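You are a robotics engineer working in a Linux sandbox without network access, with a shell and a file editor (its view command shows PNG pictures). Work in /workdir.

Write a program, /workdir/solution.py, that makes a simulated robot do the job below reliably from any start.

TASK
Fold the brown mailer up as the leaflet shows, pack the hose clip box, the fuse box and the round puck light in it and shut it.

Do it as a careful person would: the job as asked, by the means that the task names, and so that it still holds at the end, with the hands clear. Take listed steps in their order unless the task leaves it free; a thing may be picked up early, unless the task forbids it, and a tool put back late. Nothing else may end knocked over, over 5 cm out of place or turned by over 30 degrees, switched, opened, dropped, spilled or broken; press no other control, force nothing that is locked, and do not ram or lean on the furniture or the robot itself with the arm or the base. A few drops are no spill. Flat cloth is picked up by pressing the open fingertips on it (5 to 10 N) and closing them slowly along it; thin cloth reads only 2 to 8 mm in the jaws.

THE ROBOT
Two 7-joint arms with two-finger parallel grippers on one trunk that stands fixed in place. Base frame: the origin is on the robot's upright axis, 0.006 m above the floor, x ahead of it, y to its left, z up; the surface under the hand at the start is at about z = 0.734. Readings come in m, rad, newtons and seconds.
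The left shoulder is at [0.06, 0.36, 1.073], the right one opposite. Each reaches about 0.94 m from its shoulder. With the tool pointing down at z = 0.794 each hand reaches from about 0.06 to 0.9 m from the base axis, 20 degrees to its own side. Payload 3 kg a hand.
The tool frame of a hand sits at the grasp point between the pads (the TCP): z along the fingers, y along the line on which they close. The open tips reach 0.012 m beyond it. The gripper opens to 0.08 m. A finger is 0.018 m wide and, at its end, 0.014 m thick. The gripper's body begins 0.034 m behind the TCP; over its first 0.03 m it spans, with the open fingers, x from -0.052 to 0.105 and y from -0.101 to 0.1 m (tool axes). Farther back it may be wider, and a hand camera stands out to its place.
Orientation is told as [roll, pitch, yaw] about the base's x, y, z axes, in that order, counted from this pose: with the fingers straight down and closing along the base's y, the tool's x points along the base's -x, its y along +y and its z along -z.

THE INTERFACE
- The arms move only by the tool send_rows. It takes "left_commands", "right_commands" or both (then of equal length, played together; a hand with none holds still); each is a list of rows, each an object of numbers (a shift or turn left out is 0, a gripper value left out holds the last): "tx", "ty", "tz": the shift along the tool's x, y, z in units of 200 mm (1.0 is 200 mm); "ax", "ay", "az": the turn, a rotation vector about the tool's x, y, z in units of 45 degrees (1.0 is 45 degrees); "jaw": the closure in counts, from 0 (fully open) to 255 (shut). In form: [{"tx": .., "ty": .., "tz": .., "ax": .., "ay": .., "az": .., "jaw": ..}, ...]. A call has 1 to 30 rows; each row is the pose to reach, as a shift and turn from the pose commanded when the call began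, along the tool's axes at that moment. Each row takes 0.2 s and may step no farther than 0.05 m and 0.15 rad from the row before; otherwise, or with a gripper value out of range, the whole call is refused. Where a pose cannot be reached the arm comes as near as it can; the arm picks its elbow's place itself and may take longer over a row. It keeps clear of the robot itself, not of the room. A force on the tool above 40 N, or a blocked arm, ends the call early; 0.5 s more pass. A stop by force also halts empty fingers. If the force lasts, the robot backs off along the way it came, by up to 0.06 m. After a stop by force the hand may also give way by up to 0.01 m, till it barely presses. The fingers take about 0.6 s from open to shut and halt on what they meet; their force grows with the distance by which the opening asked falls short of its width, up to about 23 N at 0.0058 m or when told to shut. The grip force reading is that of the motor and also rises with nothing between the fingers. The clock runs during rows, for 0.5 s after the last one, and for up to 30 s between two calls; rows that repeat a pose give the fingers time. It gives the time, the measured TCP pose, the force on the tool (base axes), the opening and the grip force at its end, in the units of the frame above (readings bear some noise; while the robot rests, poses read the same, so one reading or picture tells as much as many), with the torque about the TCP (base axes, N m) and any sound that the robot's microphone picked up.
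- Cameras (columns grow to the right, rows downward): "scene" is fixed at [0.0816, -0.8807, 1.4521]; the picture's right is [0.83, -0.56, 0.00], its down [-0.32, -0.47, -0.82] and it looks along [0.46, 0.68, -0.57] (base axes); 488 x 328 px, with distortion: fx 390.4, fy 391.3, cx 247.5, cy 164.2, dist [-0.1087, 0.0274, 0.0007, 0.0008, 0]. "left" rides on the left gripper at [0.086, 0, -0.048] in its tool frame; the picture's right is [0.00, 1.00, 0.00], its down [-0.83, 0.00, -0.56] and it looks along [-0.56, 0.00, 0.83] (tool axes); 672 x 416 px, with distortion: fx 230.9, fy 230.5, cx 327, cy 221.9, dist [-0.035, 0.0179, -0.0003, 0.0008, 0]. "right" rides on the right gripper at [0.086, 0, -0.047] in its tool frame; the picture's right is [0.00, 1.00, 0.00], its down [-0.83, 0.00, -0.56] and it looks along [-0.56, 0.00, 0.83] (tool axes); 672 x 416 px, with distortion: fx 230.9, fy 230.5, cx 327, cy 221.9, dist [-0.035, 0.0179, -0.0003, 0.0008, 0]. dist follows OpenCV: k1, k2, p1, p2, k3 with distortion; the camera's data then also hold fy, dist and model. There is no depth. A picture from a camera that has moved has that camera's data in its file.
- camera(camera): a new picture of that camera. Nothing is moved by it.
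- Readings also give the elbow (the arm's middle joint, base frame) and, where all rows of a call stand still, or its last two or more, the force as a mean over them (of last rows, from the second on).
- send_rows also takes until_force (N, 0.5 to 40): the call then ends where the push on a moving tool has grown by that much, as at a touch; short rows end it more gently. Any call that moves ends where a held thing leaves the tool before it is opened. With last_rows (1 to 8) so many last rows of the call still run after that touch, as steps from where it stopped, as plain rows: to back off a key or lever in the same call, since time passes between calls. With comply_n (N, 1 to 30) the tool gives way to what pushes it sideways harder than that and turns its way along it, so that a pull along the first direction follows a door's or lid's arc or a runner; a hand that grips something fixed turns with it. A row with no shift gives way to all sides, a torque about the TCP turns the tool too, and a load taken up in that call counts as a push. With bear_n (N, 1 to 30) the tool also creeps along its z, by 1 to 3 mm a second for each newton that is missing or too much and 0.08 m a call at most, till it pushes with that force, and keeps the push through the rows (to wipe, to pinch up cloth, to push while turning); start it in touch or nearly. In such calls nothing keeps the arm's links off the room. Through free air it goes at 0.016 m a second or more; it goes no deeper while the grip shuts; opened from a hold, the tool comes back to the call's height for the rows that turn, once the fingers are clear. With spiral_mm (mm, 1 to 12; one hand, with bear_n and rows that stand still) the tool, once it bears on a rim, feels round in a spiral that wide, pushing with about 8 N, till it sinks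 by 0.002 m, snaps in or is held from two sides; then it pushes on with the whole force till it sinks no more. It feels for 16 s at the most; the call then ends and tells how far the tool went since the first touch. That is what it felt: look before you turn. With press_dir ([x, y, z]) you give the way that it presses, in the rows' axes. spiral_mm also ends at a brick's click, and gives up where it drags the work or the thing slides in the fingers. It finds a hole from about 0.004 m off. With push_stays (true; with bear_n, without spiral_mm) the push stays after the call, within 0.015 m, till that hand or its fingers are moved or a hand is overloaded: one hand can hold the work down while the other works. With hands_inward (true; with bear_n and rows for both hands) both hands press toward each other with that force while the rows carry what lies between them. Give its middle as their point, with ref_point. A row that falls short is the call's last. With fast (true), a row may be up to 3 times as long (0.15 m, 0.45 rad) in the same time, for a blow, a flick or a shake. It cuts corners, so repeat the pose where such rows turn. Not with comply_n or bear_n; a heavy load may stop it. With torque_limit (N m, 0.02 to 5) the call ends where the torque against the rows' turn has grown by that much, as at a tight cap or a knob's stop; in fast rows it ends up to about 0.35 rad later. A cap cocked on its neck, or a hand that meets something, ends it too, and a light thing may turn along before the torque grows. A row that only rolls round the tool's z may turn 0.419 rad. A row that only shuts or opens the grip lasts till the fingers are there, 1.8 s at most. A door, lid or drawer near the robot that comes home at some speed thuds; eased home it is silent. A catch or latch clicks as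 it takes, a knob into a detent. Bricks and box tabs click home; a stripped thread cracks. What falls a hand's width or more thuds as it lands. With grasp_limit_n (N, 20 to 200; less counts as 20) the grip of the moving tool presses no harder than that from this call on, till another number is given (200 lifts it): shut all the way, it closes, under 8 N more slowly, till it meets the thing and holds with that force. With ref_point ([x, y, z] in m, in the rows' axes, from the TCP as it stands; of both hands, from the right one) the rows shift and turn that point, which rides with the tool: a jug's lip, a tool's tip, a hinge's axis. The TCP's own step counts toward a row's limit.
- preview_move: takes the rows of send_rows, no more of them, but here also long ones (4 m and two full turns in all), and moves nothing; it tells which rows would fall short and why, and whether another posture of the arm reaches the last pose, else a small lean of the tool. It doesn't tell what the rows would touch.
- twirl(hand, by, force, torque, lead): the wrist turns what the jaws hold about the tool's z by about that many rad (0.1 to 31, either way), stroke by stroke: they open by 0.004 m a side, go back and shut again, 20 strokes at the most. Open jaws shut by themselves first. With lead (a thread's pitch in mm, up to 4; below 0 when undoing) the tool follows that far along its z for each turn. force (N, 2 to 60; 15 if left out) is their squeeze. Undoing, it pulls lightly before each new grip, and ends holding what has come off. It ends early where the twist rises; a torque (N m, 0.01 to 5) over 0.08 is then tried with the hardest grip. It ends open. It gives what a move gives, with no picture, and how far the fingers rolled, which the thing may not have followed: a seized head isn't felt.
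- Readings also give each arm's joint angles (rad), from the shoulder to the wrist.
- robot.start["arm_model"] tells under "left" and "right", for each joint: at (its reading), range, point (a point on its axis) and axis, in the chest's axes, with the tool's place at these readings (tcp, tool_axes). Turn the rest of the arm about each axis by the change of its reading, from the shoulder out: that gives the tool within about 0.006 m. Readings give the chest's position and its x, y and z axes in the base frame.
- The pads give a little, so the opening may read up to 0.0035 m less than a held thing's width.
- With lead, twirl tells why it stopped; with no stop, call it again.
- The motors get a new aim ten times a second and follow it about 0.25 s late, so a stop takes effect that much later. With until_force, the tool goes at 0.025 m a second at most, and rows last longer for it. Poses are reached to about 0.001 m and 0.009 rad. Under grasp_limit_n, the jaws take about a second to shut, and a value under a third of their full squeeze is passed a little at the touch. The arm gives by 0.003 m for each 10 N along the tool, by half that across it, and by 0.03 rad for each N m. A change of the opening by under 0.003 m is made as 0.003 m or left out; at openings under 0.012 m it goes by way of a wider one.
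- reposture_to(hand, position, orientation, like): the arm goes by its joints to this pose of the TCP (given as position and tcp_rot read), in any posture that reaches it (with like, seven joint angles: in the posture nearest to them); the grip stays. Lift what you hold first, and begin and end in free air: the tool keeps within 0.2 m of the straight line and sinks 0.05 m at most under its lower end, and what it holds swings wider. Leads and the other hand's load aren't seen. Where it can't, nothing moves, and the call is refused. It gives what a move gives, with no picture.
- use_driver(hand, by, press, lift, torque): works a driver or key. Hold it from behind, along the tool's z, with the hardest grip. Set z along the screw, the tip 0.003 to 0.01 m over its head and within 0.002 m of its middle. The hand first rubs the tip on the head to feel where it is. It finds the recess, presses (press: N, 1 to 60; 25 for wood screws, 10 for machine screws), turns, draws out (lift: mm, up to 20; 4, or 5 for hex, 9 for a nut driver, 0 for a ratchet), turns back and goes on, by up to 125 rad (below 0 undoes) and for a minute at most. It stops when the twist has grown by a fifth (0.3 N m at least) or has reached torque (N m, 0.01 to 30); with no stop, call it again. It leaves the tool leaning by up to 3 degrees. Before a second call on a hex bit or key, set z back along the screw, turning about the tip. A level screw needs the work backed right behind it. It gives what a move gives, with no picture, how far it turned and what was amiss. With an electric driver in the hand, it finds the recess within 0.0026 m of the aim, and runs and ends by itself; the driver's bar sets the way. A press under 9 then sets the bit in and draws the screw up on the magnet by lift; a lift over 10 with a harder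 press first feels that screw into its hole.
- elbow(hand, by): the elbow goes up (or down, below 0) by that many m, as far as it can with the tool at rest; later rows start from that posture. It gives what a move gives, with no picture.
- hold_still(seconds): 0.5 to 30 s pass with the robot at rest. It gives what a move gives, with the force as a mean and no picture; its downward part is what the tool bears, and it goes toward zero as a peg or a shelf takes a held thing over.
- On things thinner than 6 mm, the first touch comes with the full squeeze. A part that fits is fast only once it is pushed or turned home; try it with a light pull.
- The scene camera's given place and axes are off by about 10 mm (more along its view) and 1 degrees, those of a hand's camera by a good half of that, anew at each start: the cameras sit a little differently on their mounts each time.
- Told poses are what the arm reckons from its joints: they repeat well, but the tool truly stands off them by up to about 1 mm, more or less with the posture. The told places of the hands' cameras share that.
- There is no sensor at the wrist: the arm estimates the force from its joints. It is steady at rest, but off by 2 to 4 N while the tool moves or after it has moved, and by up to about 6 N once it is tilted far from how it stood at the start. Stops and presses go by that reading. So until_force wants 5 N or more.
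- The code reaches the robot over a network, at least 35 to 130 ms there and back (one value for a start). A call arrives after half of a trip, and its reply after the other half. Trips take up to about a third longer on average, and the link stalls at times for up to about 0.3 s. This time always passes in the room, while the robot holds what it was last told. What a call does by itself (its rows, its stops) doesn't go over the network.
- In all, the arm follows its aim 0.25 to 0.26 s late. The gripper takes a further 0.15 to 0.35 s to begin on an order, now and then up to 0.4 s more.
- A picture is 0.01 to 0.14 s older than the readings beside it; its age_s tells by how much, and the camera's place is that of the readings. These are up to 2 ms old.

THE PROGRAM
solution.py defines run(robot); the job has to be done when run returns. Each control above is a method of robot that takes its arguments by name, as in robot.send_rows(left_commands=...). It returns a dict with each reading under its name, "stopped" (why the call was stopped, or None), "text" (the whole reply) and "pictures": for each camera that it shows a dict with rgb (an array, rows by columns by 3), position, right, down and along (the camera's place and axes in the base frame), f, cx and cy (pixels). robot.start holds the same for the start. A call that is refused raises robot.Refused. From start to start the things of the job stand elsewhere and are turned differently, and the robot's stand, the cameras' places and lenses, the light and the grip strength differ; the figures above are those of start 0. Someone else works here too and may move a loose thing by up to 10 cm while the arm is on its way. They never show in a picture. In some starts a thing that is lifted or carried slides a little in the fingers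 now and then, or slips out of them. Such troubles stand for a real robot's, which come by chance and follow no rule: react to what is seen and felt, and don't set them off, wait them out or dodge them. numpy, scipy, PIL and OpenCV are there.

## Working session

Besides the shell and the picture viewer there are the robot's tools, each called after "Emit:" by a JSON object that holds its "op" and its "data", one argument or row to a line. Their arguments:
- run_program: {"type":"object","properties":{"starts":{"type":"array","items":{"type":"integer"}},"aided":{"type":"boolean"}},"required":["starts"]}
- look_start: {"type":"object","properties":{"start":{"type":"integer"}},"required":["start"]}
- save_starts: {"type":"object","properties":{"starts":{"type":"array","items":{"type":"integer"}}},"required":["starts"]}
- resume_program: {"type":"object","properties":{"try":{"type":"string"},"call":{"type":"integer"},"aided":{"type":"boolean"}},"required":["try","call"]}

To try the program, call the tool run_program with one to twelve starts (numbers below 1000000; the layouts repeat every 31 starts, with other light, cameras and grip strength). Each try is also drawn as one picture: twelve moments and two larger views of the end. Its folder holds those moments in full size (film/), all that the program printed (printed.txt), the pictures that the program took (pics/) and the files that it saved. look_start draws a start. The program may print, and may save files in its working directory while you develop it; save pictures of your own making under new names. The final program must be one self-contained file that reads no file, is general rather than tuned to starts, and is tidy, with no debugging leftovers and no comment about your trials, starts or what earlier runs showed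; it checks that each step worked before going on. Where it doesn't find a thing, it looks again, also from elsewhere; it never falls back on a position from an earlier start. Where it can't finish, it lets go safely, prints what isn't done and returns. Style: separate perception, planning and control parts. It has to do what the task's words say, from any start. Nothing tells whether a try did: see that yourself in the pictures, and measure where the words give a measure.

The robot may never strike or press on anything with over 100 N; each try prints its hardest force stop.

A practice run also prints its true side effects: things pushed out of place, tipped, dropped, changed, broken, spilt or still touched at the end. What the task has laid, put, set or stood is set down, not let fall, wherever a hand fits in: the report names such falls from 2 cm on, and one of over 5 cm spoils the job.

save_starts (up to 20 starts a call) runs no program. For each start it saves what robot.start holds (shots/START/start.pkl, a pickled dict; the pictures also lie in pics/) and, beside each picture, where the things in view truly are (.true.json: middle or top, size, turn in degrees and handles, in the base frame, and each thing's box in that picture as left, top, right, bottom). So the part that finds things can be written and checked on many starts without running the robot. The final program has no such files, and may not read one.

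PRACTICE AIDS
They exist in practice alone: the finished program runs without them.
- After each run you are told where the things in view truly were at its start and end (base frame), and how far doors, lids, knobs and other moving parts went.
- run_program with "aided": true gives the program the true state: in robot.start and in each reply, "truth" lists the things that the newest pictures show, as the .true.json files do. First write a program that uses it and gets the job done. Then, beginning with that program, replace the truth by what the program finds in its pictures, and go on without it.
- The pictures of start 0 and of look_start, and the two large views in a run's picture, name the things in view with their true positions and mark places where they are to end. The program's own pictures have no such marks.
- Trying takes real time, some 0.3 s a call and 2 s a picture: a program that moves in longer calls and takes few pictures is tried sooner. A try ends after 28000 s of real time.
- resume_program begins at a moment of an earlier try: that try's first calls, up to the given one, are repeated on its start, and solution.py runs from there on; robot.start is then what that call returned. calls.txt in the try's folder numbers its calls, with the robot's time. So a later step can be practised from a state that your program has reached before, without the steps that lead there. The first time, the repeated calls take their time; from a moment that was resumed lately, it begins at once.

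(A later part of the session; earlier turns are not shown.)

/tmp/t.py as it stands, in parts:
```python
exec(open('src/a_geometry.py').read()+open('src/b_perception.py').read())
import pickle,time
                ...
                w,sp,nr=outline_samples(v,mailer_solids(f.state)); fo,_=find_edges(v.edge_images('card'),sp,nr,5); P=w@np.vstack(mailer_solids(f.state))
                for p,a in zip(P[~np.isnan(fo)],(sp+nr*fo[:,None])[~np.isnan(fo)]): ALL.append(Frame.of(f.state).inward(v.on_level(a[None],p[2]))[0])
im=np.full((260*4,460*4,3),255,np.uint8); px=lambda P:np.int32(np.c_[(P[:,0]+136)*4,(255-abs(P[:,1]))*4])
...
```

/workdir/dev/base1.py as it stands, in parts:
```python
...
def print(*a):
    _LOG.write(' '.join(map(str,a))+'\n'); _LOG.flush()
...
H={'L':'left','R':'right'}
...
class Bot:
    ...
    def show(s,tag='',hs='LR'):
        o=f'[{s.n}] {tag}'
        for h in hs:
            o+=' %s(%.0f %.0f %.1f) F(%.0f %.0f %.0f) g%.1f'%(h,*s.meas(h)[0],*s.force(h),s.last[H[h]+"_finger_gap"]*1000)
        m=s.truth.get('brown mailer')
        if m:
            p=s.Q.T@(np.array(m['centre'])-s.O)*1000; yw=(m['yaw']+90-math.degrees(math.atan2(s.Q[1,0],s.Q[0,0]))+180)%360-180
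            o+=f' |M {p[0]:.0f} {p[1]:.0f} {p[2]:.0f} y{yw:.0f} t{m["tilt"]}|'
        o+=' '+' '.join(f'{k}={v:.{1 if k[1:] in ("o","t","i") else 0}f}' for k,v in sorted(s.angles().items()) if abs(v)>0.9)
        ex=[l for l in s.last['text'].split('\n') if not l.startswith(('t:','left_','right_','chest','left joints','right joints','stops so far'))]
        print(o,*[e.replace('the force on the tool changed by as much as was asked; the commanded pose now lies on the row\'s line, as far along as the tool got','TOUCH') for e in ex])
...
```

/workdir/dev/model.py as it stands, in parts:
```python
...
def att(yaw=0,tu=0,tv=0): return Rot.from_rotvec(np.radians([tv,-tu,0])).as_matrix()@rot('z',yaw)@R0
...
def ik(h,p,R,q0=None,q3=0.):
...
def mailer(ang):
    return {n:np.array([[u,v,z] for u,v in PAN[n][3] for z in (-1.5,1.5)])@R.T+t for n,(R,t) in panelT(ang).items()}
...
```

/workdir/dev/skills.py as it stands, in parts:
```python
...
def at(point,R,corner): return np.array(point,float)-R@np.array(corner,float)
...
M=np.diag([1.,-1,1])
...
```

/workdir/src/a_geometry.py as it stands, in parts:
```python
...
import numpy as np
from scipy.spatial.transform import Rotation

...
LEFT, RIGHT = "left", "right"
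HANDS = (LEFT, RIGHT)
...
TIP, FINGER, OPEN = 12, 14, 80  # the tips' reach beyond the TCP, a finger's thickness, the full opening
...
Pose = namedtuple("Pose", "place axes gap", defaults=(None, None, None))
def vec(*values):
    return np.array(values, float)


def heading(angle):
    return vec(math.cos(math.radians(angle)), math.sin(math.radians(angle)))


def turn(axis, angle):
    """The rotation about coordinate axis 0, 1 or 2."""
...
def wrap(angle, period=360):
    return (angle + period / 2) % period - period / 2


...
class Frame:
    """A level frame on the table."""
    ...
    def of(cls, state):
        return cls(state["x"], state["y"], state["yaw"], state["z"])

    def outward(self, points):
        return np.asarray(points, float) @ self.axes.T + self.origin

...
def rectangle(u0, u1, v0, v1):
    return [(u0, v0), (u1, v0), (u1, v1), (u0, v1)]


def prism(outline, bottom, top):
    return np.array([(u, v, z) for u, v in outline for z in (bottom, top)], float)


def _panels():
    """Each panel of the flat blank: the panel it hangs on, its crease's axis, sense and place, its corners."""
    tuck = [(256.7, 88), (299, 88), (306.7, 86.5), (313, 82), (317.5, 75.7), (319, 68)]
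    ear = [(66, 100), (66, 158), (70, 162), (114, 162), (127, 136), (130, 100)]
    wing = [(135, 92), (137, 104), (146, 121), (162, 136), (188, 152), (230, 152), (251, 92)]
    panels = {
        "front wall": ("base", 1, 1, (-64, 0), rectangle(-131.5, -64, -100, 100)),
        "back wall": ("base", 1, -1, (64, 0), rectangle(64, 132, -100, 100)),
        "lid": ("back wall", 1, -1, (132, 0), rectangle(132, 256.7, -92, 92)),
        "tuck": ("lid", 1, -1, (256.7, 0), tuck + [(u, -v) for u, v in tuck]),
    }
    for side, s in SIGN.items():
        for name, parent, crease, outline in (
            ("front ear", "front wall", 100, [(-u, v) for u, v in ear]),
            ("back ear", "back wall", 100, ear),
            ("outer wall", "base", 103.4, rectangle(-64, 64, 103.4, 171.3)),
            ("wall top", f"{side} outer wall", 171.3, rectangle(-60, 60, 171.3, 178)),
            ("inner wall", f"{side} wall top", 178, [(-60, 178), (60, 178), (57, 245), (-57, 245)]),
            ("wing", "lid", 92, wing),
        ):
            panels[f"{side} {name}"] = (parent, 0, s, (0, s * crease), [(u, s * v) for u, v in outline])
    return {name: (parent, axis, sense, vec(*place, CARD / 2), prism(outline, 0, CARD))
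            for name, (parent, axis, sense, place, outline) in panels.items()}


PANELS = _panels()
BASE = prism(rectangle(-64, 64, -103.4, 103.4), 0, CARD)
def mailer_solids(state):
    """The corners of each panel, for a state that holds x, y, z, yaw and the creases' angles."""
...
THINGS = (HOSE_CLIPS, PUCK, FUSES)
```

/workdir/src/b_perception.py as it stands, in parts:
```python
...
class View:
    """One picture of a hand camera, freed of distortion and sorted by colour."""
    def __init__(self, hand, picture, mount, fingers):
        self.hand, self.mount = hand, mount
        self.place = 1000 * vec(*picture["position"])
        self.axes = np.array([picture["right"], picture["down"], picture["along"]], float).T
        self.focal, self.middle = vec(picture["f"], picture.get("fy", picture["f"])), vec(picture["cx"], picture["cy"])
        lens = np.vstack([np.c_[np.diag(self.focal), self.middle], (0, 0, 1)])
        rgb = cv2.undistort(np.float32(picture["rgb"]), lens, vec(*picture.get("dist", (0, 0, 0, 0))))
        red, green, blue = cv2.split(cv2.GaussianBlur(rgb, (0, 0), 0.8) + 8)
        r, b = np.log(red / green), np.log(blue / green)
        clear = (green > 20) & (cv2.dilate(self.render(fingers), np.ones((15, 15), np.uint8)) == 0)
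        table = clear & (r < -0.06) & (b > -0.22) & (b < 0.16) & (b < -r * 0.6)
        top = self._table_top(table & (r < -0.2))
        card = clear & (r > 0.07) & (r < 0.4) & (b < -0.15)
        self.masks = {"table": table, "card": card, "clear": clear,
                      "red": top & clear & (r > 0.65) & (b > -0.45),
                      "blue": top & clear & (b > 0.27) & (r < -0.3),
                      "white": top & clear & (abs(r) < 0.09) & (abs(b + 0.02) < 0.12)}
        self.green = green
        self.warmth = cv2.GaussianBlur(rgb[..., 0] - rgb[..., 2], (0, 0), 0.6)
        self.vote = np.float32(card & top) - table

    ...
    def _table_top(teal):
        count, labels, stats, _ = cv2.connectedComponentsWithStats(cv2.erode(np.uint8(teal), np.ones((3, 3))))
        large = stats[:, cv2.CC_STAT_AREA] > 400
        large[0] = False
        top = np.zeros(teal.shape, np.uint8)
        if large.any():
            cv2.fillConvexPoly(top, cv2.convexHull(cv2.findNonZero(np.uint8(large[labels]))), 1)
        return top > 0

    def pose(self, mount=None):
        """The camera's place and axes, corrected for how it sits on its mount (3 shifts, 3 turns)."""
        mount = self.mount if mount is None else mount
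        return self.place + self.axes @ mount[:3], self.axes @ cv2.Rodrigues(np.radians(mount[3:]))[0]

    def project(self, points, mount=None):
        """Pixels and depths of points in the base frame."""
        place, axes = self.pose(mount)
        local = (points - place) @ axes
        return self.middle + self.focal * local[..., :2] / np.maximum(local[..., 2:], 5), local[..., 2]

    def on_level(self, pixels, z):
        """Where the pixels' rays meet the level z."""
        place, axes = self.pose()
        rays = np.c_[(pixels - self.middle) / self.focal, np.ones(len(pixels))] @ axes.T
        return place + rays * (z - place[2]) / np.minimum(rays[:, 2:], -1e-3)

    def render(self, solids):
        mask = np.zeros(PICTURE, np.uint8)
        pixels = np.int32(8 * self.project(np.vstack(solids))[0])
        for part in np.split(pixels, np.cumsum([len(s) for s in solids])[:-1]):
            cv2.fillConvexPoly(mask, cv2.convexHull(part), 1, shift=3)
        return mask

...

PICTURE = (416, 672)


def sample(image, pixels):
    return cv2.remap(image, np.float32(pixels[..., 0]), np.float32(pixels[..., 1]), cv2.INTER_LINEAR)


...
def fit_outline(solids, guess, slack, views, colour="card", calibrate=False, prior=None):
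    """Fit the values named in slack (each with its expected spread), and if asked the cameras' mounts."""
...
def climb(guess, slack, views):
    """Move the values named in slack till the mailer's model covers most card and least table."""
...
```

View /workdir/pics/a.png

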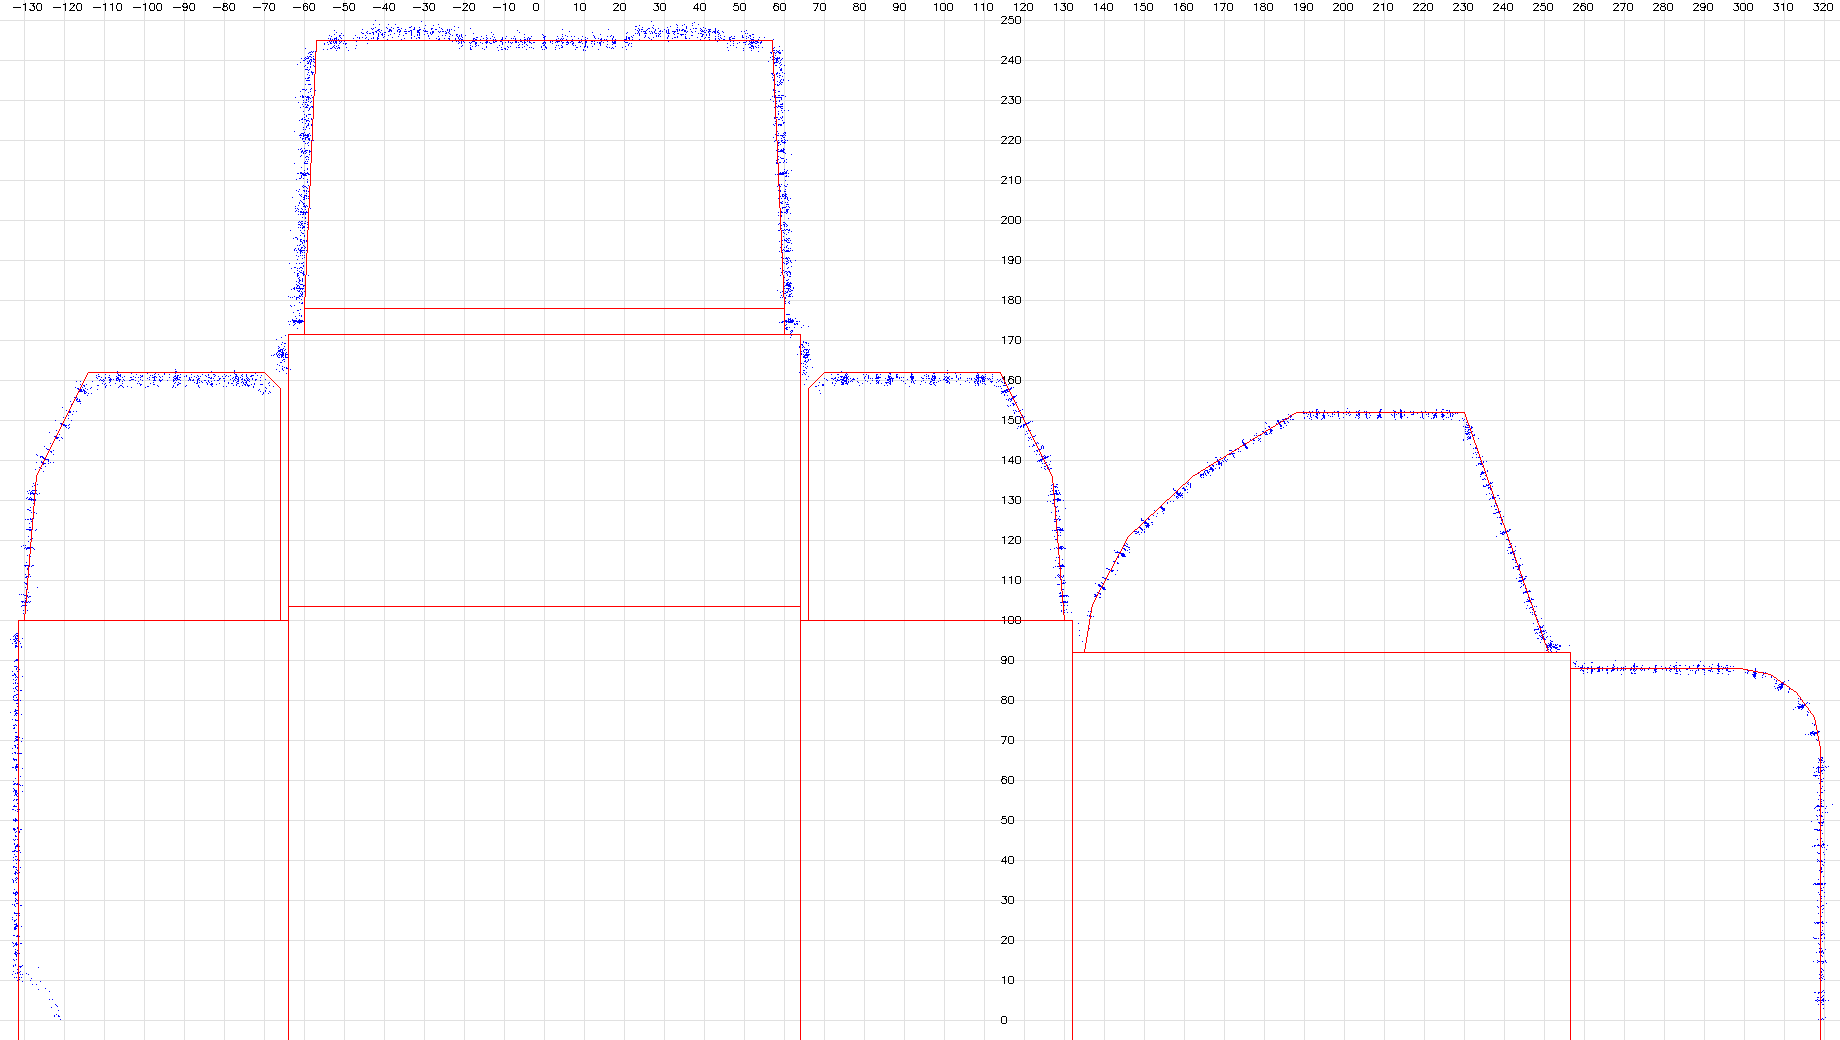

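```bash
cd /workdir && python3 - <<'E'
import re
s=open('src/a_geometry.py').read()
s=s.replace("tuck = [(256.7, 88), (299, 88), (306.7, 86.5), (313, 82), (317.5, 75.7), (319, 68)]","tuck = [(256.7, 88), (297, 88), (305.4, 86.3), (312.6, 81.6), (317.3, 74.4), (319, 66)]")
s=s.replace("ear = [(66, 100), (66, 158), (70, 162), (114, 162), (127, 136), (130, 100)]","ear = [(66.5, 100), (66.5, 156), (71, 160.2), (114.5, 160.2), (127.3, 136), (130, 100)]")
s=s.replace("wing = [(135, 92), (137, 104), (146, 121), (162, 136), (188, 152), (230, 152), (251, 92)]","wing = [(135, 92), (137, 104), (146.5, 120.5), (162.5, 135.5), (188, 151.6), (229.5, 151.6), (251, 92)]")
s=s.replace("rectangle(-64, 64, 103.4, 171.3)","rectangle(-65.4, 65.4, 103.4, 171.3)").replace("rectangle(-60, 60, 171.3, 178)","rectangle(-61.5, 61.5, 171.3, 178)").replace("[(-60, 178), (60, 178), (57, 245), (-57, 245)]","[(-61.5, 178), (61.5, 178), (58.5, 245.5), (-58.5, 245.5)]")
open('src/a_geometry.py','w').write(s)
t=open('/tmp/t.py').read()
t=t.replace("                for p,a in zip","                print('%.1f/%d/%.2f'%(np.nanmedian(abs(fo)),np.isfinite(fo).sum(),S[V.index(v)][2]['age_s']),end=' ' if v is not V[-1] else '\\n')\n                for p,a in zip")
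open('/tmp/t.py','w').write(t)
E
python3 /tmp/t.py
```

```text
8 true [458.91  24.05 744.  ] -3.7740366862427157 climb [np.float64(454.0), np.float64(25.0), -4.0] 0.3215475082397461
[-0.2   1.02  1.64] -3.83 [0.06 0.07 0.26 0.03] 2101 0.84 [-1.82  7.77  3.24  0.08  0.11  0.03] [-1.6  -1.99 15.48 -0.5  -0.8   0.5 ] 0.8
0.3/114/0.14 0.2/117/0.14 0.4/140/0.12 0.3/152/0.14 0.3/149/0.13 0.3/150/0.12 0.4/154/0.14 0.5/195/0.11 0.2/141/0.14 0.3/159/0.13 0.6/166/0.12 0.5/153/0.14 0.4/187/0.14 0.5/188/0.12
[0.36 1.01 3.13] -3.87 [0.1  0.1  0.41 0.05] 1110 0.84 [-1.32  8.59  1.26  0.1   0.05  0.1 ] [-1.21 -1.07 14.06 -0.45 -0.82  0.51] 1.2
[-0.18  1.09  1.09] -3.84 [0.08 0.09 0.54 0.04] 1178 0.84 [-1.91  6.24  3.34 -0.07  0.09  0.09] [-1.66 -2.72 15.85 -0.57 -0.79  0.51] 1.6
22 true [584.95  63.11 734.  ] -130.9099844436077 climb [np.float64(593.033008588991), np.float64(69.03300858899107), 229.0] 0.3220698833465576
[1.32 0.12 0.52] 229.14 [0.07 0.07 0.31 0.04] 2027 0.82 [-7.25 -1.17 -8.16  0.66 -0.13  0.29] [-8.6  -3.38 -1.32  0.67  0.39  0.05] 0.8
0.2/108/0.06 0.2/108/0.04 0.2/140/0.04 0.3/152/0.05 0.3/150/0.03 0.3/162/0.04 0.3/147/0.03 0.4/197/0.03 0.2/140/0.02 0.3/151/0.02 0.2/144/0.04 0.3/149/0.05 0.4/156/0.05 0.3/193/0.05
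[ 1.4  -0.04  0.5 ] 229.06 [0.13 0.13 0.47 0.06] 1086 0.86 [-7.1  -0.64 -8.28  0.7  -0.15  0.36] [-7.89 -3.56 -1.79  0.67  0.31  0.09] 1.2
[ 1.15  0.19 -0.03] 229.09 [0.11 0.1  0.62 0.05] 1090 0.8 [-7.31 -1.39 -7.39  0.67 -0.14  0.34] [-8.36 -4.16 -1.31  0.62  0.36  0.12] 1.5
26 true [629.04  40.07 740.  ] 159.97467633962464 climb [np.float64(635.0), np.float64(38.99999999999999), 160] 0.33528614044189453
[0.19 0.25 0.06] 160.02 [0.05 0.08 0.24 0.03] 2407 0.98 [-3.97 -1.89  3.84  0.54 -0.08  0.09] [ 7.12 -1.85 -9.91  0.42 -0.32  0.7 ] 0.8
0.2/151/0.05 0.2/137/0.02 0.3/143/0.04 0.2/176/0.05 0.3/181/0.05 0.3/191/0.05 0.3/233/0.05 0.3/189/0.06 0.2/142/0.03 0.2/174/0.04 0.3/166/0.03 0.2/186/0.04 0.2/163/0.03 0.3/200/0.03
[ 0.37 -0.    0.86] 159.98 [0.09 0.13 0.41 0.04] 1287 0.98 [-3.79 -1.23  3.04  0.57 -0.1   0.11] [  7.31  -1.61 -10.7    0.43  -0.35   0.71] 1.3
[ 0.21  0.12 -0.1 ] 160.0 [0.07 0.1  0.46 0.04] 1407 0.99 [-3.51 -1.98  4.07  0.53 -0.12  0.09] [ 7.15 -2.37 -9.76  0.35 -0.33  0.69] 1.5
29 true [389.23  10.09 747.  ] 13.559817893174596 climb [np.float64(386.0), np.float64(14.0), 13.6] 0.37514162063598633
[-0.03 -0.38 -0.77] 13.58 [0.05 0.06 0.23 0.03] 2420 0.94 [-1.88 -7.11 10.65 -0.03 -0.34  0.06] [-6.26  1.32  0.52 -0.3   0.2  -0.18] 0.9
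0.3/159/0.09 0.2/159/0.07 0.3/164/0.10 0.5/181/0.09 0.2/178/0.08 0.3/171/0.10 0.4/220/0.10 0.4/209/0.09 0.3/160/0.10 0.2/178/0.11 0.2/165/0.10 0.4/179/0.11 0.4/163/0.09 0.4/219/0.09
[ 0.13 -0.39  0.44] 13.56 [0.09 0.09 0.39 0.04] 1313 0.95 [-1.11 -6.27  9.34  0.04 -0.41  0.1 ] [-6.12  2.31 -0.27 -0.22  0.23 -0.19] 1.3
[-0.1  -0.25 -1.92] 13.55 [0.07 0.09 0.43 0.04] 1400 0.96 [-2.03 -8.1  11.62 -0.1  -0.37  0.12] [-6.3   0.25  1.5  -0.37  0.2  -0.15] 1.6
```

```bash
cd /workdir && python3 - <<'E'
import pickle,glob,collections,re,numpy as np
C=collections.Counter(); X=collections.Counter(); K=collections.Counter()
for f in glob.glob('runs/0[1-5]*/log.pkl'):
    try: L=pickle.load(open(f,'rb'))[2]
    except Exception: continue
    for r in L:
        C[re.sub(r'[\d.]+','#',str(r['stopped']))]+=1; K.update(r.keys())
        for l in r['text'].split('\n'):
            if not l.startswith(('t:','left_','right_','chest','left joints','right joints')): X[re.sub(r'[\d.]+','#',l)[:230]]+=1
print(C); print(K)
for k,v in X.most_common(30): print(v,k)
import sys; sys.path.insert(0,'dev')
from model import *
for h,s in (('L',1),('R',-1)):
    for p in ((480,280*s,1090),(450,150*s,1080)): print(h,p,ik(h,np.array(p),att(0,-22))[0].round(2))
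E
cat runs/041_start8/out.txt | cut -c1-200 | head -50; cat runs/041_start8/calls.txt | sed -n '1,6p;100,104p' | cut -c1-160
```

```text
Counter({'None': 795, "stopped in row # (left hand): the force on the tool changed by as much as was asked; the commanded pose now lies on the row's line, as far along as the tool got": 16, 'stopped in row # (left hand): the held thing left the tool; the commanded pose is now the measured one': 7, 'stopped in row # (left hand): the force on the tool passed its limit at # N (the readings are from after the stop); the commanded pose is now the measured one': 5, 'stopped in row # (right hand): the force on the tool passed its limit at # N (the readings are from after the stop); the commanded pose is now the measured one': 1, "stopped in row # (right hand): the force on the tool changed by as much as was asked; the commanded pose now lies on the row's line, as far along as the tool got": 1, 'stopped in row # (right hand): the held thing left the tool; the commanded pose is now the measured one': 1})
Counter({'stopped': 826, 'text': 826, 't': 826, 'left_position': 826, 'left_tcp_rot': 826, 'left_wrist_force': 826, 'left_moment': 826, 'left_finger_gap': 826, 'left_grasp_force': 826, 'left_joint angles': 826, 'left_elbow': 826, 'right_position': 826, 'right_tcp_rot': 826, 'right_wrist_force': 826, 'right_moment': 826, 'right_finger_gap': 826, 'right_grasp_force': 826, 'right_joint angles': 826, 'right_elbow': 826, 'chest position': 826, 'chest axes': 826, 'truth': 826, 'n': 789, 'tag': 789, "left joints allow a turn about the tool's z of": 639, 'right_still pressing with': 474, 'left_mean force': 228, 'right_mean force': 228, "right joints allow a turn about the tool's z of": 187, 'left_still pressing with': 62, 'stops so far': 50, 'left hand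 out of reach, approached as far as the arm can': 10, 'stopped in row 3 (left hand)': 7, 'stopped in row 13 (left hand)': 6, 'stopped in row 11 (left hand)': 4, 'heard': 3, 'stopped in row 15 (left hand)': 2, 'stopped in row 8 (right hand)': 2, 'stopped in row 14 (left hand)': 2, 'stopped in row 12 (left hand)': 2, 'stopped in row 5 (left hand)': 1, 'stopped in row 1 (left hand)': 1, 'stopped in row 8 (left hand)': 1, 'stopped in row 10 (left hand)': 1, 'the left wrist leant on something, up to 8 N': 1, 'the left wrist leant on something, up to 14 N': 1, 'the left wrist leant on something, up to 13 N': 1, 'stopped in row 6 (left hand)': 1, 'stopped in row 9 (right hand)': 1})
50 stops so far: #, the hardest at # N
16 stopped in row # (left hand): the force on the tool changed by as much as was asked; the commanded pose now lies on the row's line, as far along as the tool got
9 left hand out of reach, approached as far as the arm can: row # (row #: the arm would meet the other arm; short by # m and # rad)
7 stopped in row # (left hand): the held thing left the tool; the commanded pose is now the measured one
5 stopped in row # (left hand): the force on the tool passed its limit at # N (the readings are from after the stop); the commanded pose is now the measured one
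3 heard: click, click
3 the left wrist leant on something, up to # N
1 stopped in row # (right hand): the force on the tool passed its limit at # N (the readings are from after the stop); the commanded pose is now the measured one
1 left hand out of reach, approached as far as the arm can: row # (row #: joint # at its end (# is at the shoulder); short by # m and # rad)
1 stopped in row # (right hand): the force on the tool changed by as much as was asked; the commanded pose now lies on the row's line, as far along as the tool got
1 stopped in row # (right hand): the held thing left the tool; the commanded pose is now the measured one
L (480, 280, 1090) [ 0.16 -0.14 -0.    2.13  0.06  1.53  0.15]
L (450, 150, 1080) [ 0.42 -0.11 -0.    2.13  0.16  1.47  0.38]
R (480, -280, 1090) [ 0.16 -0.14 -0.    2.13  0.06  1.53  0.15]
R (450, -150, 1080) [ 0.42 -0.11 -0.    2.13  0.16  1.47  0.38]
[127] away R(-81 -229 130.8) F(-1 1 -1) g29.8 |M -0 0 2 y0 t0| B=88 F=90 Lbe=90 Lfe=90 Li=91.2 Lo=89.6 Lt=88.2 Rfe=-10
[128] hold L(-65 78 53.7) F(2 1 1) g39.6 |M -0 0 2 y0 t0| B=88 F=90 Lbe=90 Lfe=90 Li=91.2 Lo=89.6 Lt=88.2 Rfe=-10
[129] jaw0.0 L(-65 78 53.9) F(1 1 1) g2.9 |M -1 0 2 y0 t0| B=88 F=90 Lbe=90 Lfe=90 Li=91.2 Lo=89.6 Lt=88.2 Rfe=-10
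[130] bear L(-64 78 53.6) F(-3 2 14) g2.9 |M -1 0 2 y0 t0| B=88 F=90 Lbe=90 Lfe=90 Li=91.2 Lo=89.6 Lt=88.2 Rfe=-10
[132] tobe R(50 -159 27.8) F(-2 0 -1) g63.8 |M -0 0 2 y0 t0| F=90 Lbe=90 Lfe=90 Li=91.2 Lo=89.6 Lt=88.2 Rbe=-9
[133] be R(30 -52 59.8) F(-2 -0 -1) g26.2 |M 2 1 2 y1 t0| B=88 F=90 Lbe=90 Lfe=90 Li=91.2 Lo=89.6 Lt=88.2 Rbe=146
[134] wait L(-64 78 53.1) F(-3 -1 15) g2.9 R(29 -52 59.6) F(-2 -0 -1) g26.2 |M 2 1 2 y1 t0| B=88 F=90 Lbe=90 Lfe=90 Li=91.2 Lo=89.6 Lt=88.2 Rbe=146
[135] rel R(9 -101 59.1) F(-0 3 -0) g26.2 |M 1 0 2 y0 t0| F=90 Lbe=90 Lfe=90 Li=91.2 Lo=89.6 Lt=88.2 Rbe=85 Rfe=-10
[136] lift R(9 -101 99.0) F(-2 2 -2) g26.2 |M 1 0 2 y0 t0| F=90 Lbe=90 Lfe=90 Li=91.2 Lo=89.6 Lt=88.2 Rbe=85 Rfe=-10
[137] tofe R(-94 -155 53.8) F(-2 2 2) g0.0 |M 1 0 2 y0 t0| F=90 Lbe=90 Lfe=90 Li=91.2 Lo=89.6 Lt=88.2 Rbe=85 Rfe=-10
[138] fe R(-31 -72 54.2) F(1 1 -2) g0.0 |M 1 0 2 y0 t0| B=88 F=90 Lbe=90 Lfe=90 Li=91.2 Lo=89.6 Lt=88.2 Rbe=85 Rfe=152
[139] wait L(-63 78 52.4) F(-1 -1 15) g2.9 R(-31 -72 54.4) F(1 1 -1) g0.0 |M 1 0 2 y0 t0| B=88 F=90 Lbe=90 Lfe=90 Li=91.2 Lo=89.6 Lt=88.2 Rbe=85 Rfe=151
[140] rel R(-22 -129 53.9) F(-3 1 1) g0.0 |M 1 0 2 y0 t0| F=90 Lbe=90 Lfe=90 Li=91.2 Lo=89.6 Lt=88.2 Rbe=85 Rfe=88
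[141] pre R(-31 -301 16.9) F(-1 2 0) g55.9 |M 2 0 2 y0 t0| B=88 F=90 Lbe=90 Lfe=90 Li=91.2 Lo=89.6 Lt=88.2
[142] touch R(-32 -301 13.6) F(0 0 1) g55.9 |M 2 1 2 y0 t0| B=88 F=90 Lbe=90 Lfe=90 Li=91.2 Lo=89.6 Lt=88.2 stopped in row 9 (right hand): TOUCH
[143] in R(-30 -288 13.4) F(1 -8 1) g54.7 |M 2 1 2 y0 t0| B=88 F=90 Lbe=90 Lfe=90 Li=91.2 Lo=89.6 Lt=88.2
[144] arc R(-30 -265 65.4) F(-1 -6 3) g55.2 |M 2 1 2 y0 t0| B=88 F=90 Lbe=90 Lfe=90 Li=91.2 Lo=89.6 Lt=88.2 Rfe=88 Ri=31.1 Rt=16.2
[145] rel R(-31 -296 14.5) F(-1 2 0) g55.9 |M 2 1 2 y0 t0| B=88 F=90 Lbe=90 Lfe=90 Li=91.2 Lo=89.6 Lt=88.2 Ri=10.9 Rt=2.5
[146] i R(-31 -243 70.1) F(-2 0 0) g55.6 |M 2 1 2 y0 t0| B=88 F=90 Lbe=90 Lfe=90 Li=91.2 Lo=89.6 Lt=88.2 Rfe=88 Ri=50.5 Ro=3.1 Rt=16.7
[147] i R(-12 -217 65.7) F(-3 -0 8) g55.8 |M 4 2 2 y1 t0| F=89 Lbe=90 Lfe=90 Li=91.2 Lo=89.6 Lt=88.2 Rbe=85 Rfe=88 Ri=85.7 Rt=7.6
[148] o R(-12 -163 100.9) F(-2 -1 1) g55.7 |M 3 2 2 y1 t0| F=89 Lbe=90 Lfe=90 Li=91.2 Lo=89.6 Lt=88.2 Rfe=88 Ri=84.2 Ro=38.5 Rt=13.7
[149] o R(-12 -97 88.8) F(-1 -0 2) g55.8 |M 3 2 2 y1 t0| F=89 Lfe=90 Li=91.2 Lo=89.6 Lt=88.2 Rbe=89 Rfe=89 Ri=87.7 Ro=80.6 Rt=13.3
[150] down R(-12 -99 53.4) F(-0 3 -0) g56.3 |M 2 0 2 y0 t0| F=89 Lbe=90 Lfe=90 Li=91.2 Lo=89.6 Lt=88.1 Rbe=89 Rfe=90 Ri=129.0 Ro=88.3 Rt=12.2
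[151] pinch R(-12 -97 43.9) F(-2 4 -0) g10.7 |M 2 2 2 y0 t0| F=89 Lbe=90 Lfe=90 Li=91.2 Lo=89.6 Lt=88.1 Rbe=90 Rfe=90 Ri=126.7 Ro=90.5 Rt=48.8 stopped in row 8 (right hand): the held thing left the to
[152] open R(-12 -99 43.8) F(-2 3 0) g38.5 |M 2 1 2 y0 t0| F=90 Lbe=90 Lfe=90 Li=91.2 Lo=89.6 Lt=88.1 Rbe=90 Rfe=90 Ri=123.0 Ro=89.6 Rt=36.1
[153] bear R(-11 -96 37.8) F(-9 2 25) g38.4 |M 2 1 2 y0 t0| F=90 Lbe=90 Lfe=90 Li=91.2 Lo=89.6 Lt=88.1 Rbe=90 Rfe=90 Ri=67.4 Ro=89.0 Rt=91.1
[154] lift R(-12 -98 39.5) F(-1 2 0) g38.5 |M 2 1 2 y0 t0| F=90 Lbe=90 Lfe=90 Li=91.2 Lo=89.6 Lt=88.1 Rbe=90 Rfe=90 Ri=83.7 Ro=88.7 Rt=77.6
[155] pinch R(-13 -99 43.0) F(1 7 0) g9.1 |M 2 1 2 y0 t0| F=90 Lbe=90 Lfe=90 Li=91.2 Lo=89.6 Lt=88.1 Rbe=90 Rfe=90 Ri=111.6 Ro=90.0 Rt=68.4
[156] jaw9.6 R(-12 -99 43.2) F(-1 6 1) g10.6 |M 2 0 2 y0 t0| F=90 Lbe=90 Lfe=90 Li=91.3 Lo=89.6 Lt=88.1 Rbe=90 Rfe=90 Ri=109.5 Ro=89.9 Rt=69.2
[157] bear R(-11 -99 39.7) F(-7 0 20) g10.4 |M 2 0 2 y0 t0| F=89 Lbe=90 Lfe=90 Li=91.3 Lo=89.6 Lt=88.1 Rbe=90 Rfe=90 Ri=109.2 Ro=90.0 Rt=69.5
[158] jaw10.2 R(-11 -99 39.7) F(-8 -1 22) g10.4 |M 2 0 2 y0 t0| F=89 Lbe=90 Lfe=90 Li=91.3 Lo=89.6 Lt=88.1 Rbe=90 Rfe=90 Ri=109.1 Ro=90.0 Rt=69.5
[159] bear R(-11 -99 39.7) F(-7 0 22) g10.4 |M 2 0 2 y0 t0| F=89 Lbe=90 Lfe=90 Li=91.3 Lo=89.6 Lt=88.1 Rbe=90 Rfe=90 Ri=109.2 Ro=89.9 Rt=69.4
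[160] jaw9.0 R(-11 -99 39.7) F(-8 -1 23) g9.8 |M 2 0 2 y0 t0| F=89 Lbe=90 Lfe=90 Li=91.3 Lo=89.6 Lt=88.1 Rbe=90 Rfe=90 Ri=109.3 Ro=89.9 Rt=69.4
[161] bear R(-11 -99 39.7) F(-8 -0 22) g9.8 |M 2 0 2 y0 t0| F=89 Lbe=90 Lfe=90 Li=91.3 Lo=89.6 Lt=88.1 Rbe=90 Rfe=90 Ri=109.5 Ro=89.9 Rt=69.3
[162] jaw34.0 R(-11 -100 40.3) F(-1 2 1) g34.2 |M 2 0 2 y0 t0| F=89 Lbe=90 Lfe=90 Li=91.3 Lo=89.6 Lt=88.1 Rbe=90 Rfe=90 Ri=106.6 Ro=89.8 Rt=72.6
[163] bear R(-10 -98 37.7) F(-8 -1 24) g34.2 |M 3 0 2 y0 t0| F=89 Lbe=90 Lfe=90 Li=91.3 Lo=89.6 Lt=88.1 Rbe=90 Rfe=90 Ri=91.1 Ro=90.4 Rt=89.2 heard: click, click
[164] lift R(-10 -99 105.3) F(-0 3 -0) g34.2 |M 3 0 2 y0 t0| F=90 Lfe=90 Li=91.3 Lo=89.6 Lt=88.1 Rbe=90 Rfe=90 Ri=91.2 Ro=89.6 Rt=88.2
1 0.1 s camera
2 3.1 s send_rows
3 6.9 s send_rows
4 9.7 s send_rows
5 13.3 s send_rows
6 14.9 s send_rows
100 234.8 s send_rows
101 235.9 s send_rows
102 239.5 s send_rows
103 242.1 s send_rows
104 244.1 s send_rows
```

```bash
cd /workdir && python3 - <<'E'
s=open('src/a_geometry.py').read()
s+='''def finger_solids(pose):
    half = pose.gap / 2
    return [np.vstack([prism(rectangle(-11, 11, s * (half - 1), s * (half + 16)), -6, TIP + 1),
                       prism(rectangle(-12, 12, s * (half - 1), s * (half + 28)), -36, -34)]) @ pose.axes.T + pose.place
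            for s in (1, -1)]


# The hand's body, camera and rear block as seen from above, at yaw 0.
HAND_PLAN = np.array([(u, v, 0) for u, v in rectangle(-22, 22, -102, 102) + [(-106, -13), (-106, 13), (54, 0)]], float)


'''
open('src/a_geometry.py','w').write(s)
s=open('src/b_perception.py').read()
s=s.replace('PICTURE = (416, 672)\n\n\n','').replace('mask = np.zeros(PICTURE, np.uint8)','mask = np.zeros(self.green.shape, np.uint8)').replace('        self.green = green\n','').replace('        r, b = np.log(red / green), np.log(blue / green)\n','        self.green, r, b = green, np.log(red / green), np.log(blue / green)\n')
s=s.replace('"card": card, "clear"','"card": card & top, "clear"').replace('(abs(b + 0.02) < 0.12)}','(abs(b + 0.02) < 0.12) & (green > 0.9 * np.median(green))}')
s+='''class Table:
    """Maps of the table top: how far a place lies inside its edges, and how far from what stands on it."""

    CELL = 10
    GRID = np.stack(np.meshgrid(np.arange(0, 1300, CELL), np.arange(-1000, 1000, CELL), 0, indexing="ij"), -1)[:, :, 0]

    def __init__(self, views, blank):
        teal = np.zeros(self.GRID.shape[:2], bool)
        for view in views:
            pixels, depths = view.project(self.GRID + (0, 0, blank["z"]))
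            near = np.linalg.norm(self.GRID[..., :2] - view.place[:2], axis=-1) < 800
            teal |= (sample(np.float32(view.masks["teal"]), pixels) > 0.9) & (depths > 100) & near
        free = cv2.morphologyEx(np.uint8(teal), cv2.MORPH_OPEN, np.ones((3, 3))) | self.paint(mailer_solids(blank))
        free = cv2.morphologyEx(free, cv2.MORPH_CLOSE, np.ones((3, 3)))
        border = max(cv2.findContours(free, cv2.RETR_EXTERNAL, cv2.CHAIN_APPROX_SIMPLE)[0], key=cv2.contourArea)
        top = cv2.fillConvexPoly(np.zeros_like(free), cv2.convexHull(border), 1)
        covered = top & ~free
        bulky = cv2.morphologyEx(covered, cv2.MORPH_OPEN, cv2.getStructuringElement(cv2.MORPH_ELLIPSE, (11, 11)))
        standing = covered & cv2.dilate(bulky, np.ones((11, 11)))
        behind = (np.cumsum(top, axis=0) > 0) & (top == 0)
        beside = ~cv2.dilate(top, np.ones((1, 13))).any(axis=0)
        self.inside = self.distances(top > 0)
        self.room = self.distances(~((standing > 0) | behind | beside))

    @classmethod
    def cells(cls, points):
        return (points[..., :2] - cls.GRID[0, 0, :2])[..., ::-1] / cls.CELL

    @classmethod
    def paint(cls, shapes):
        """The cells under these convex shapes."""
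        mask = np.zeros(cls.GRID.shape[:2], np.uint8)
        for shape in shapes:
            cv2.fillConvexPoly(mask, cv2.convexHull(np.int32(8 * cls.cells(shape))), 1, shift=3)
        return mask

    @classmethod
    def distances(cls, region):
        """For each cell, how deep it lies in the region (below 0: outside)."""
        deep, far = (cv2.distanceTransform(np.uint8(m), cv2.DIST_L2, 5) for m in (region, ~region))
        return cls.CELL * np.where(region, deep - 0.5, 0.5 - far)

    @classmethod
    def read(cls, field, points):
        return map_coordinates(field, np.moveaxis(cls.cells(points), -1, 0)[::-1], order=1, mode="nearest")


class Scene:
    """What has been seen: the cameras' mounts, the mailer's state, the table."""

    def __init__(self):
        self.mounts = {hand: np.zeros(6) for hand in HANDS}
        self.mailer = self.table = None
        self.play = dict.fromkeys(PANELS, 0.5)  # by how much each crease may have moved unseen

    def find_blank(self, views):
        """Search the middle of the table for the flat blank, at any turn."""
        flat = {**dict.fromkeys(PANELS, 0.0), "z": TABLE_HEIGHT}
        seeds = [{**flat, "x": 550 - 75 * heading(yaw)[0], "y": y - 75 * heading(yaw)[1], "yaw": yaw}
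                 for yaw in range(0, 360, 45) for y in (-100, 100)]
        rough = max((climb(seed, {"x": 50, "y": 50, "yaw": 20}, views[-2:]) for seed in seeds), key=lambda c: c[0])[1]
        return self.calibrate(views, rough, 20)

    def calibrate(self, views, blank, height_spread):
        """Fit the flat blank and both cameras' mounts to all views; true if every view agrees."""
        slack = {"x": 20, "y": 20, "yaw": 5}
        fit = fit_outline(mailer_solids, blank, {**slack, "z": height_spread}, views, calibrate=True)
        singles = [fit_outline(mailer_solids, fit.state, slack, [view]).state for view in views]
        if fit.share < 0.7 or fit.matched < 50 * len(views) or any(apart(fit.state, s) > 5 for s in singles):
            for mount in self.mounts.values():
                mount[:] = 0
            return False
        self.mailer = fit.state
        return True

    def locate_mailer(self, views, hoped=None):
        """Find the mailer again; hoped names creases that were worked on, with the angles aimed at."""
        hoped = hoped or {}
        slack = {"x": 20, "y": 20, "yaw": 5, **self.play, **dict.fromkeys(hoped, 20)}
        steps = {"x": 40, "y": 40, "yaw": 12, **dict.fromkeys(hoped, 25)}
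        shapes = [{**self.mailer, **hoped}, self.mailer][:2 if hoped else 1]
        for turns in ([0], [-60, -30, 30, 60]):
            seeds = [{**shape, "yaw": shape["yaw"] + extra} for shape in shapes for extra in turns]
            (_, rough), seed = max(((climb(seed, steps, views), seed) for seed in seeds), key=lambda c: c[0][0])
            prior = {**seed, **{name: rough[name] for name in ("x", "y", "yaw")}}
            fit = fit_outline(mailer_solids, rough, slack, views, prior=prior)
            if fit.share > 0.6 and fit.matched > 30:
                self.mailer = fit.state
                return True
        return False

    def locate_thing(self, thing, views, level=0):
        """The state of a thing that lies this far above the table, or None."""
        z, fits = self.mailer["z"] + level, []
        for view in views:
            mask = cv2.morphologyEx(np.uint8(view.masks[thing.colour]), cv2.MORPH_OPEN, np.ones((3, 3)))
            for blob in cv2.findContours(mask, cv2.RETR_EXTERNAL, cv2.CHAIN_APPROX_SIMPLE)[0]:
                ground = view.on_level(cv2.convexHull(blob)[:, 0], z + 0.7 * thing.height)
                (x, y), sides, yaw = cv2.minAreaRect(np.float32(ground[:, :2]))
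                place = vec(x, y)[None]
                if (min(sides) < 0.6 * thing.width or not 0.6 * thing.length < max(sides) < 1.7 * thing.length
                        or Table.read(self.table.inside, place) < -10 or Table.read(self.table.room, place) < 5):
                    continue
                for extra in [0] if thing.round else [0, 45, 90, 135]:
                    guess = {"x": x, "y": y, "z": z, "yaw": yaw + extra}
                    fits.append(fit_outline(thing.solids, guess, {"x": 10, "y": 10, "yaw": 15}, views, thing.colour))
        best = max(fits, key=lambda fit: fit.matched * fit.share, default=None)
        return best.state if best and best.share > 0.55 else None


TABLE_HEIGHT = 740  # only where the search for the true height begins


def apart(one, other):
    """How far two places of the mailer differ, at most, over its base."""
    return np.linalg.norm(Frame.of(one).outward(BASE) - Frame.of(other).outward(BASE), axis=1).max()


'''
s=s.replace('''        top = self._table_top(table & (r < -0.2))''','''        teal = table & (r < -0.16)
        top = self._table_top(teal)''').replace('{"table": table, ','{"table": table, "teal": teal, ').replace('count, labels, stats, _','_, labels, stats, _')
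open('src/b_perception.py','w').write(s)
s=open('src/a_geometry.py').read().replace('from scipy.spatial.transform','from scipy.ndimage import map_coordinates\nfrom scipy.spatial.transform'); open('src/a_geometry.py','w').write(s)
E
cat > /tmp/t2.py <<'E'
exec(open('src/a_geometry.py').read()+open('src/b_perception.py').read())
import pickle,time
np.set_printoptions(precision=1,suppress=True,linewidth=200); ims=[]
for n in (8,22,26,29):
    O,Q,S=pickle.load(open(f'runs/050_start{n}/shots.pkl','rb')); sc=Scene(); M=sc.mounts; H={'L':LEFT,'R':RIGHT}
    V=[View(H[h],c,M[H[h]],finger_solids(Pose(p*1000,R,80))) for _,h,c,(p,R),_ in S]; t=time.time()
    print(sc.find_blank(V[:2]),Frame.of(sc.mailer).origin-O*1000); W=[V[i] for i in (0,1,4,5,10,11)]
    print(sc.calibrate(W,{**sc.mailer,'z':O[2]*1000},.3),Frame.of(sc.mailer).origin-O*1000,time.time()-t)
    T=sc.table=Table(W,sc.mailer); tr={t['name']:t for s in S[:2] for t in s[4]}
    for th in THINGS:
        s=sc.locate_thing(th,V[:2]); q=tr.get(th.name); print(th.name,s and q and (vec(s['x'],s['y'])-1000*vec(*q['centre'][:2]),round(wrap(s['yaw']-q['yaw'],180),1)))
    print(sc.locate_mailer(V[:1]),Frame.of(sc.mailer).origin-O*1000,time.time()-t)
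    ims.append(np.dstack([(T.inside>0)*200,np.clip(T.room,0,255),T.paint(mailer_solids(sc.mailer))*255]).astype(np.uint8)[::-1,::-1])
cv2.imwrite('pics/a.png',cv2.resize(np.hstack(ims),None,fx=2,fy=2,interpolation=0))
E
python3 /tmp/t2.py
```

```text
True [-5.9  2.1  9.6]
True [0.1 1.2 0.3] 1.2839131355285645Traceback (most recent call last):
  File "/tmp/t2.py", line 9, in <module>
    T=sc.table=Table(W,sc.mailer); tr={t['name']:t for s in S[:2] for t in s[4]}
                                       ~^^^^^^^^
TypeError: string indices must be integers, not 'str'
```

View /workdir/pics/a.png

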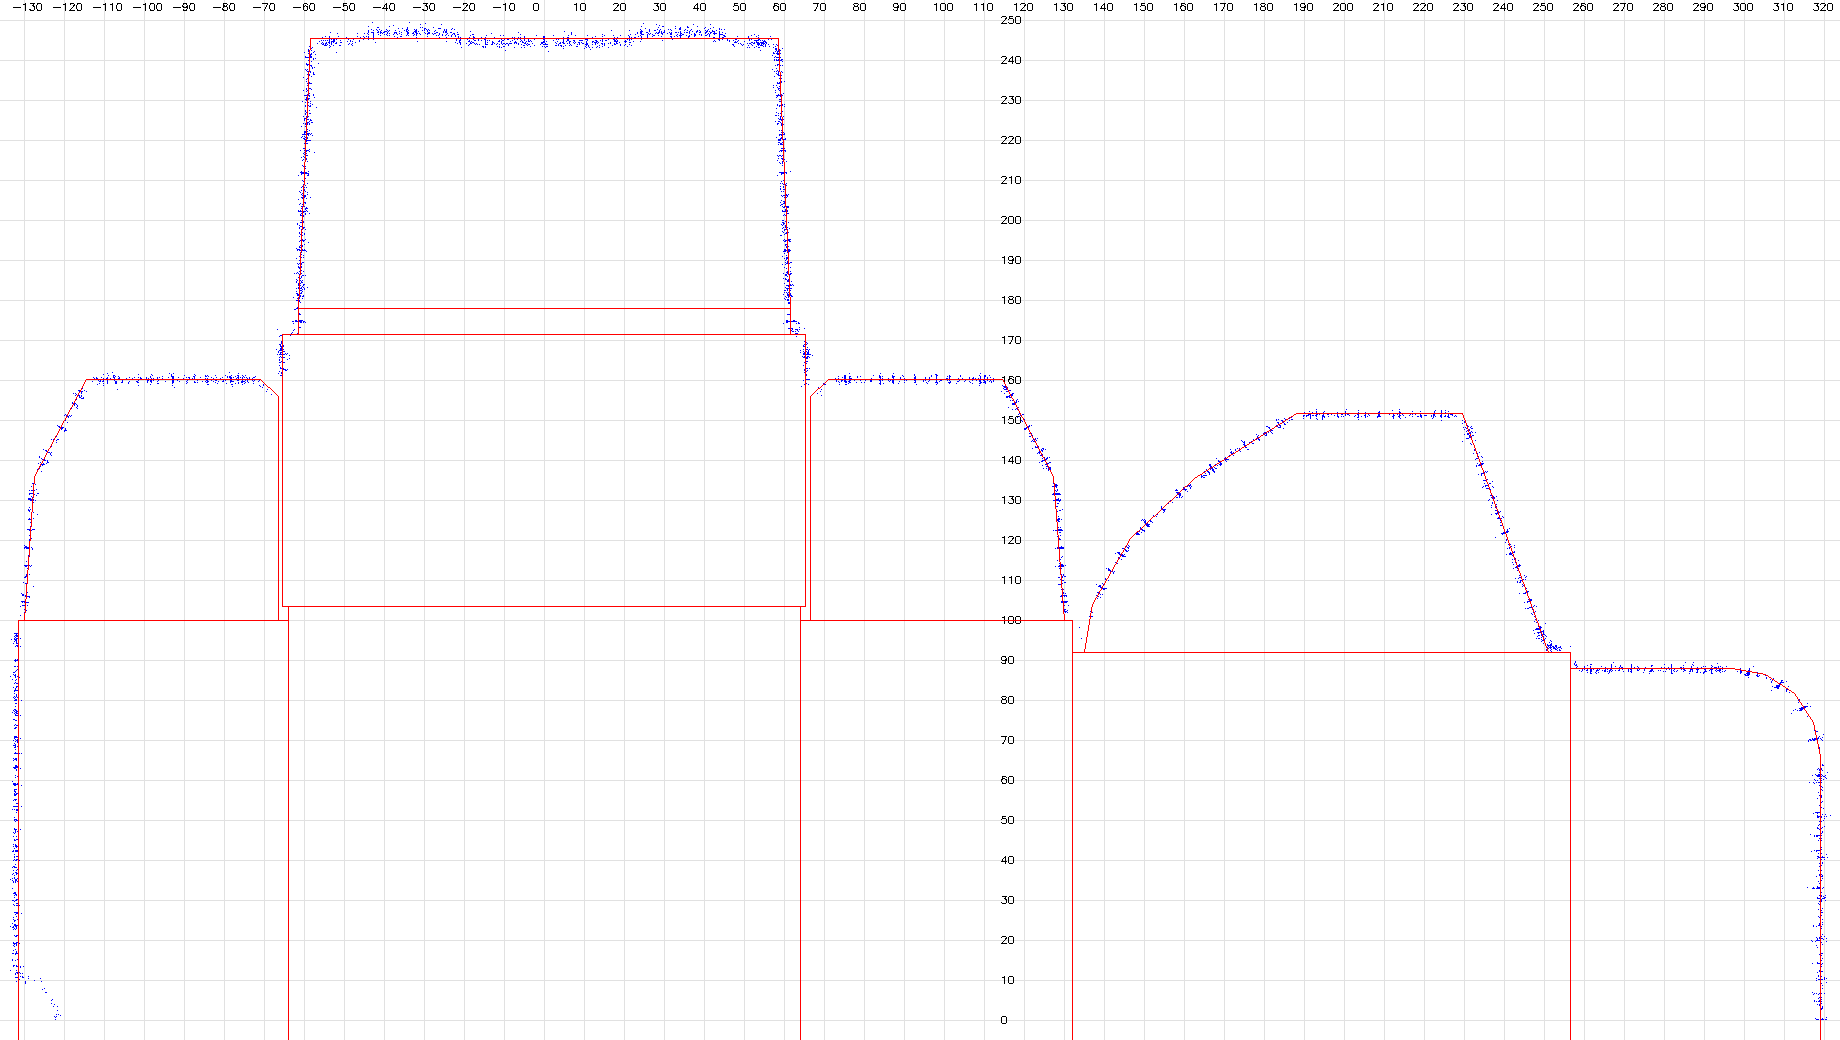

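```bash
cd /workdir && sed -i "s/for t in s\[4\]}/for t in s[4].values()}/" /tmp/t2.py && python3 /tmp/t2.py
```

```text
True [-5.9  2.1  9.6]
True [0.1 1.2 0.3] 1.220395803451538
hose clip box (array([-0.6,  0.9]), np.float64(-0.4))
round puck light None
fuse box (array([ 0. , -0.1]), np.float64(1.3))
True [-0.4  0.3  0.3] 1.4014477729797363
True [ 4.   6.7 -2.5]
True [1.3 0.  0. ] 1.2442331314086914
hose clip box (array([ 1.9, -2. ]), np.float64(-0.7))
round puck light None
fuse box (array([ 2.8, -0.5]), np.float64(0.6))
True [ 1.5 -0.5  0. ] 1.4484796524047852
True [ 1.5  0.5 -1.9]
True [0.3 0.1 0.2] 1.289255142211914
hose clip box (array([ 0.5, -0.8]), np.float64(-0.7))
round puck light (array([ 0.2, -0.3]), np.float64(-42.9))
fuse box (array([ 0.5, -0.2]), np.float64(-1.7))
True [ 0.1 -0.3  0.2] 1.4992117881774902
True [1.4 4.1 5.4]
True [-0.  -0.2  0.1] 1.3794207572937012
hose clip box (array([ 1.3, -0. ]), np.float64(-0.8))
round puck light (array([-0.3,  0. ]), np.float64(-79.0))
fuse box (array([ 0.2, -1. ]), np.float64(0.4))
True [ 0.1 -0.7  0.1] 1.5658478736877441
```

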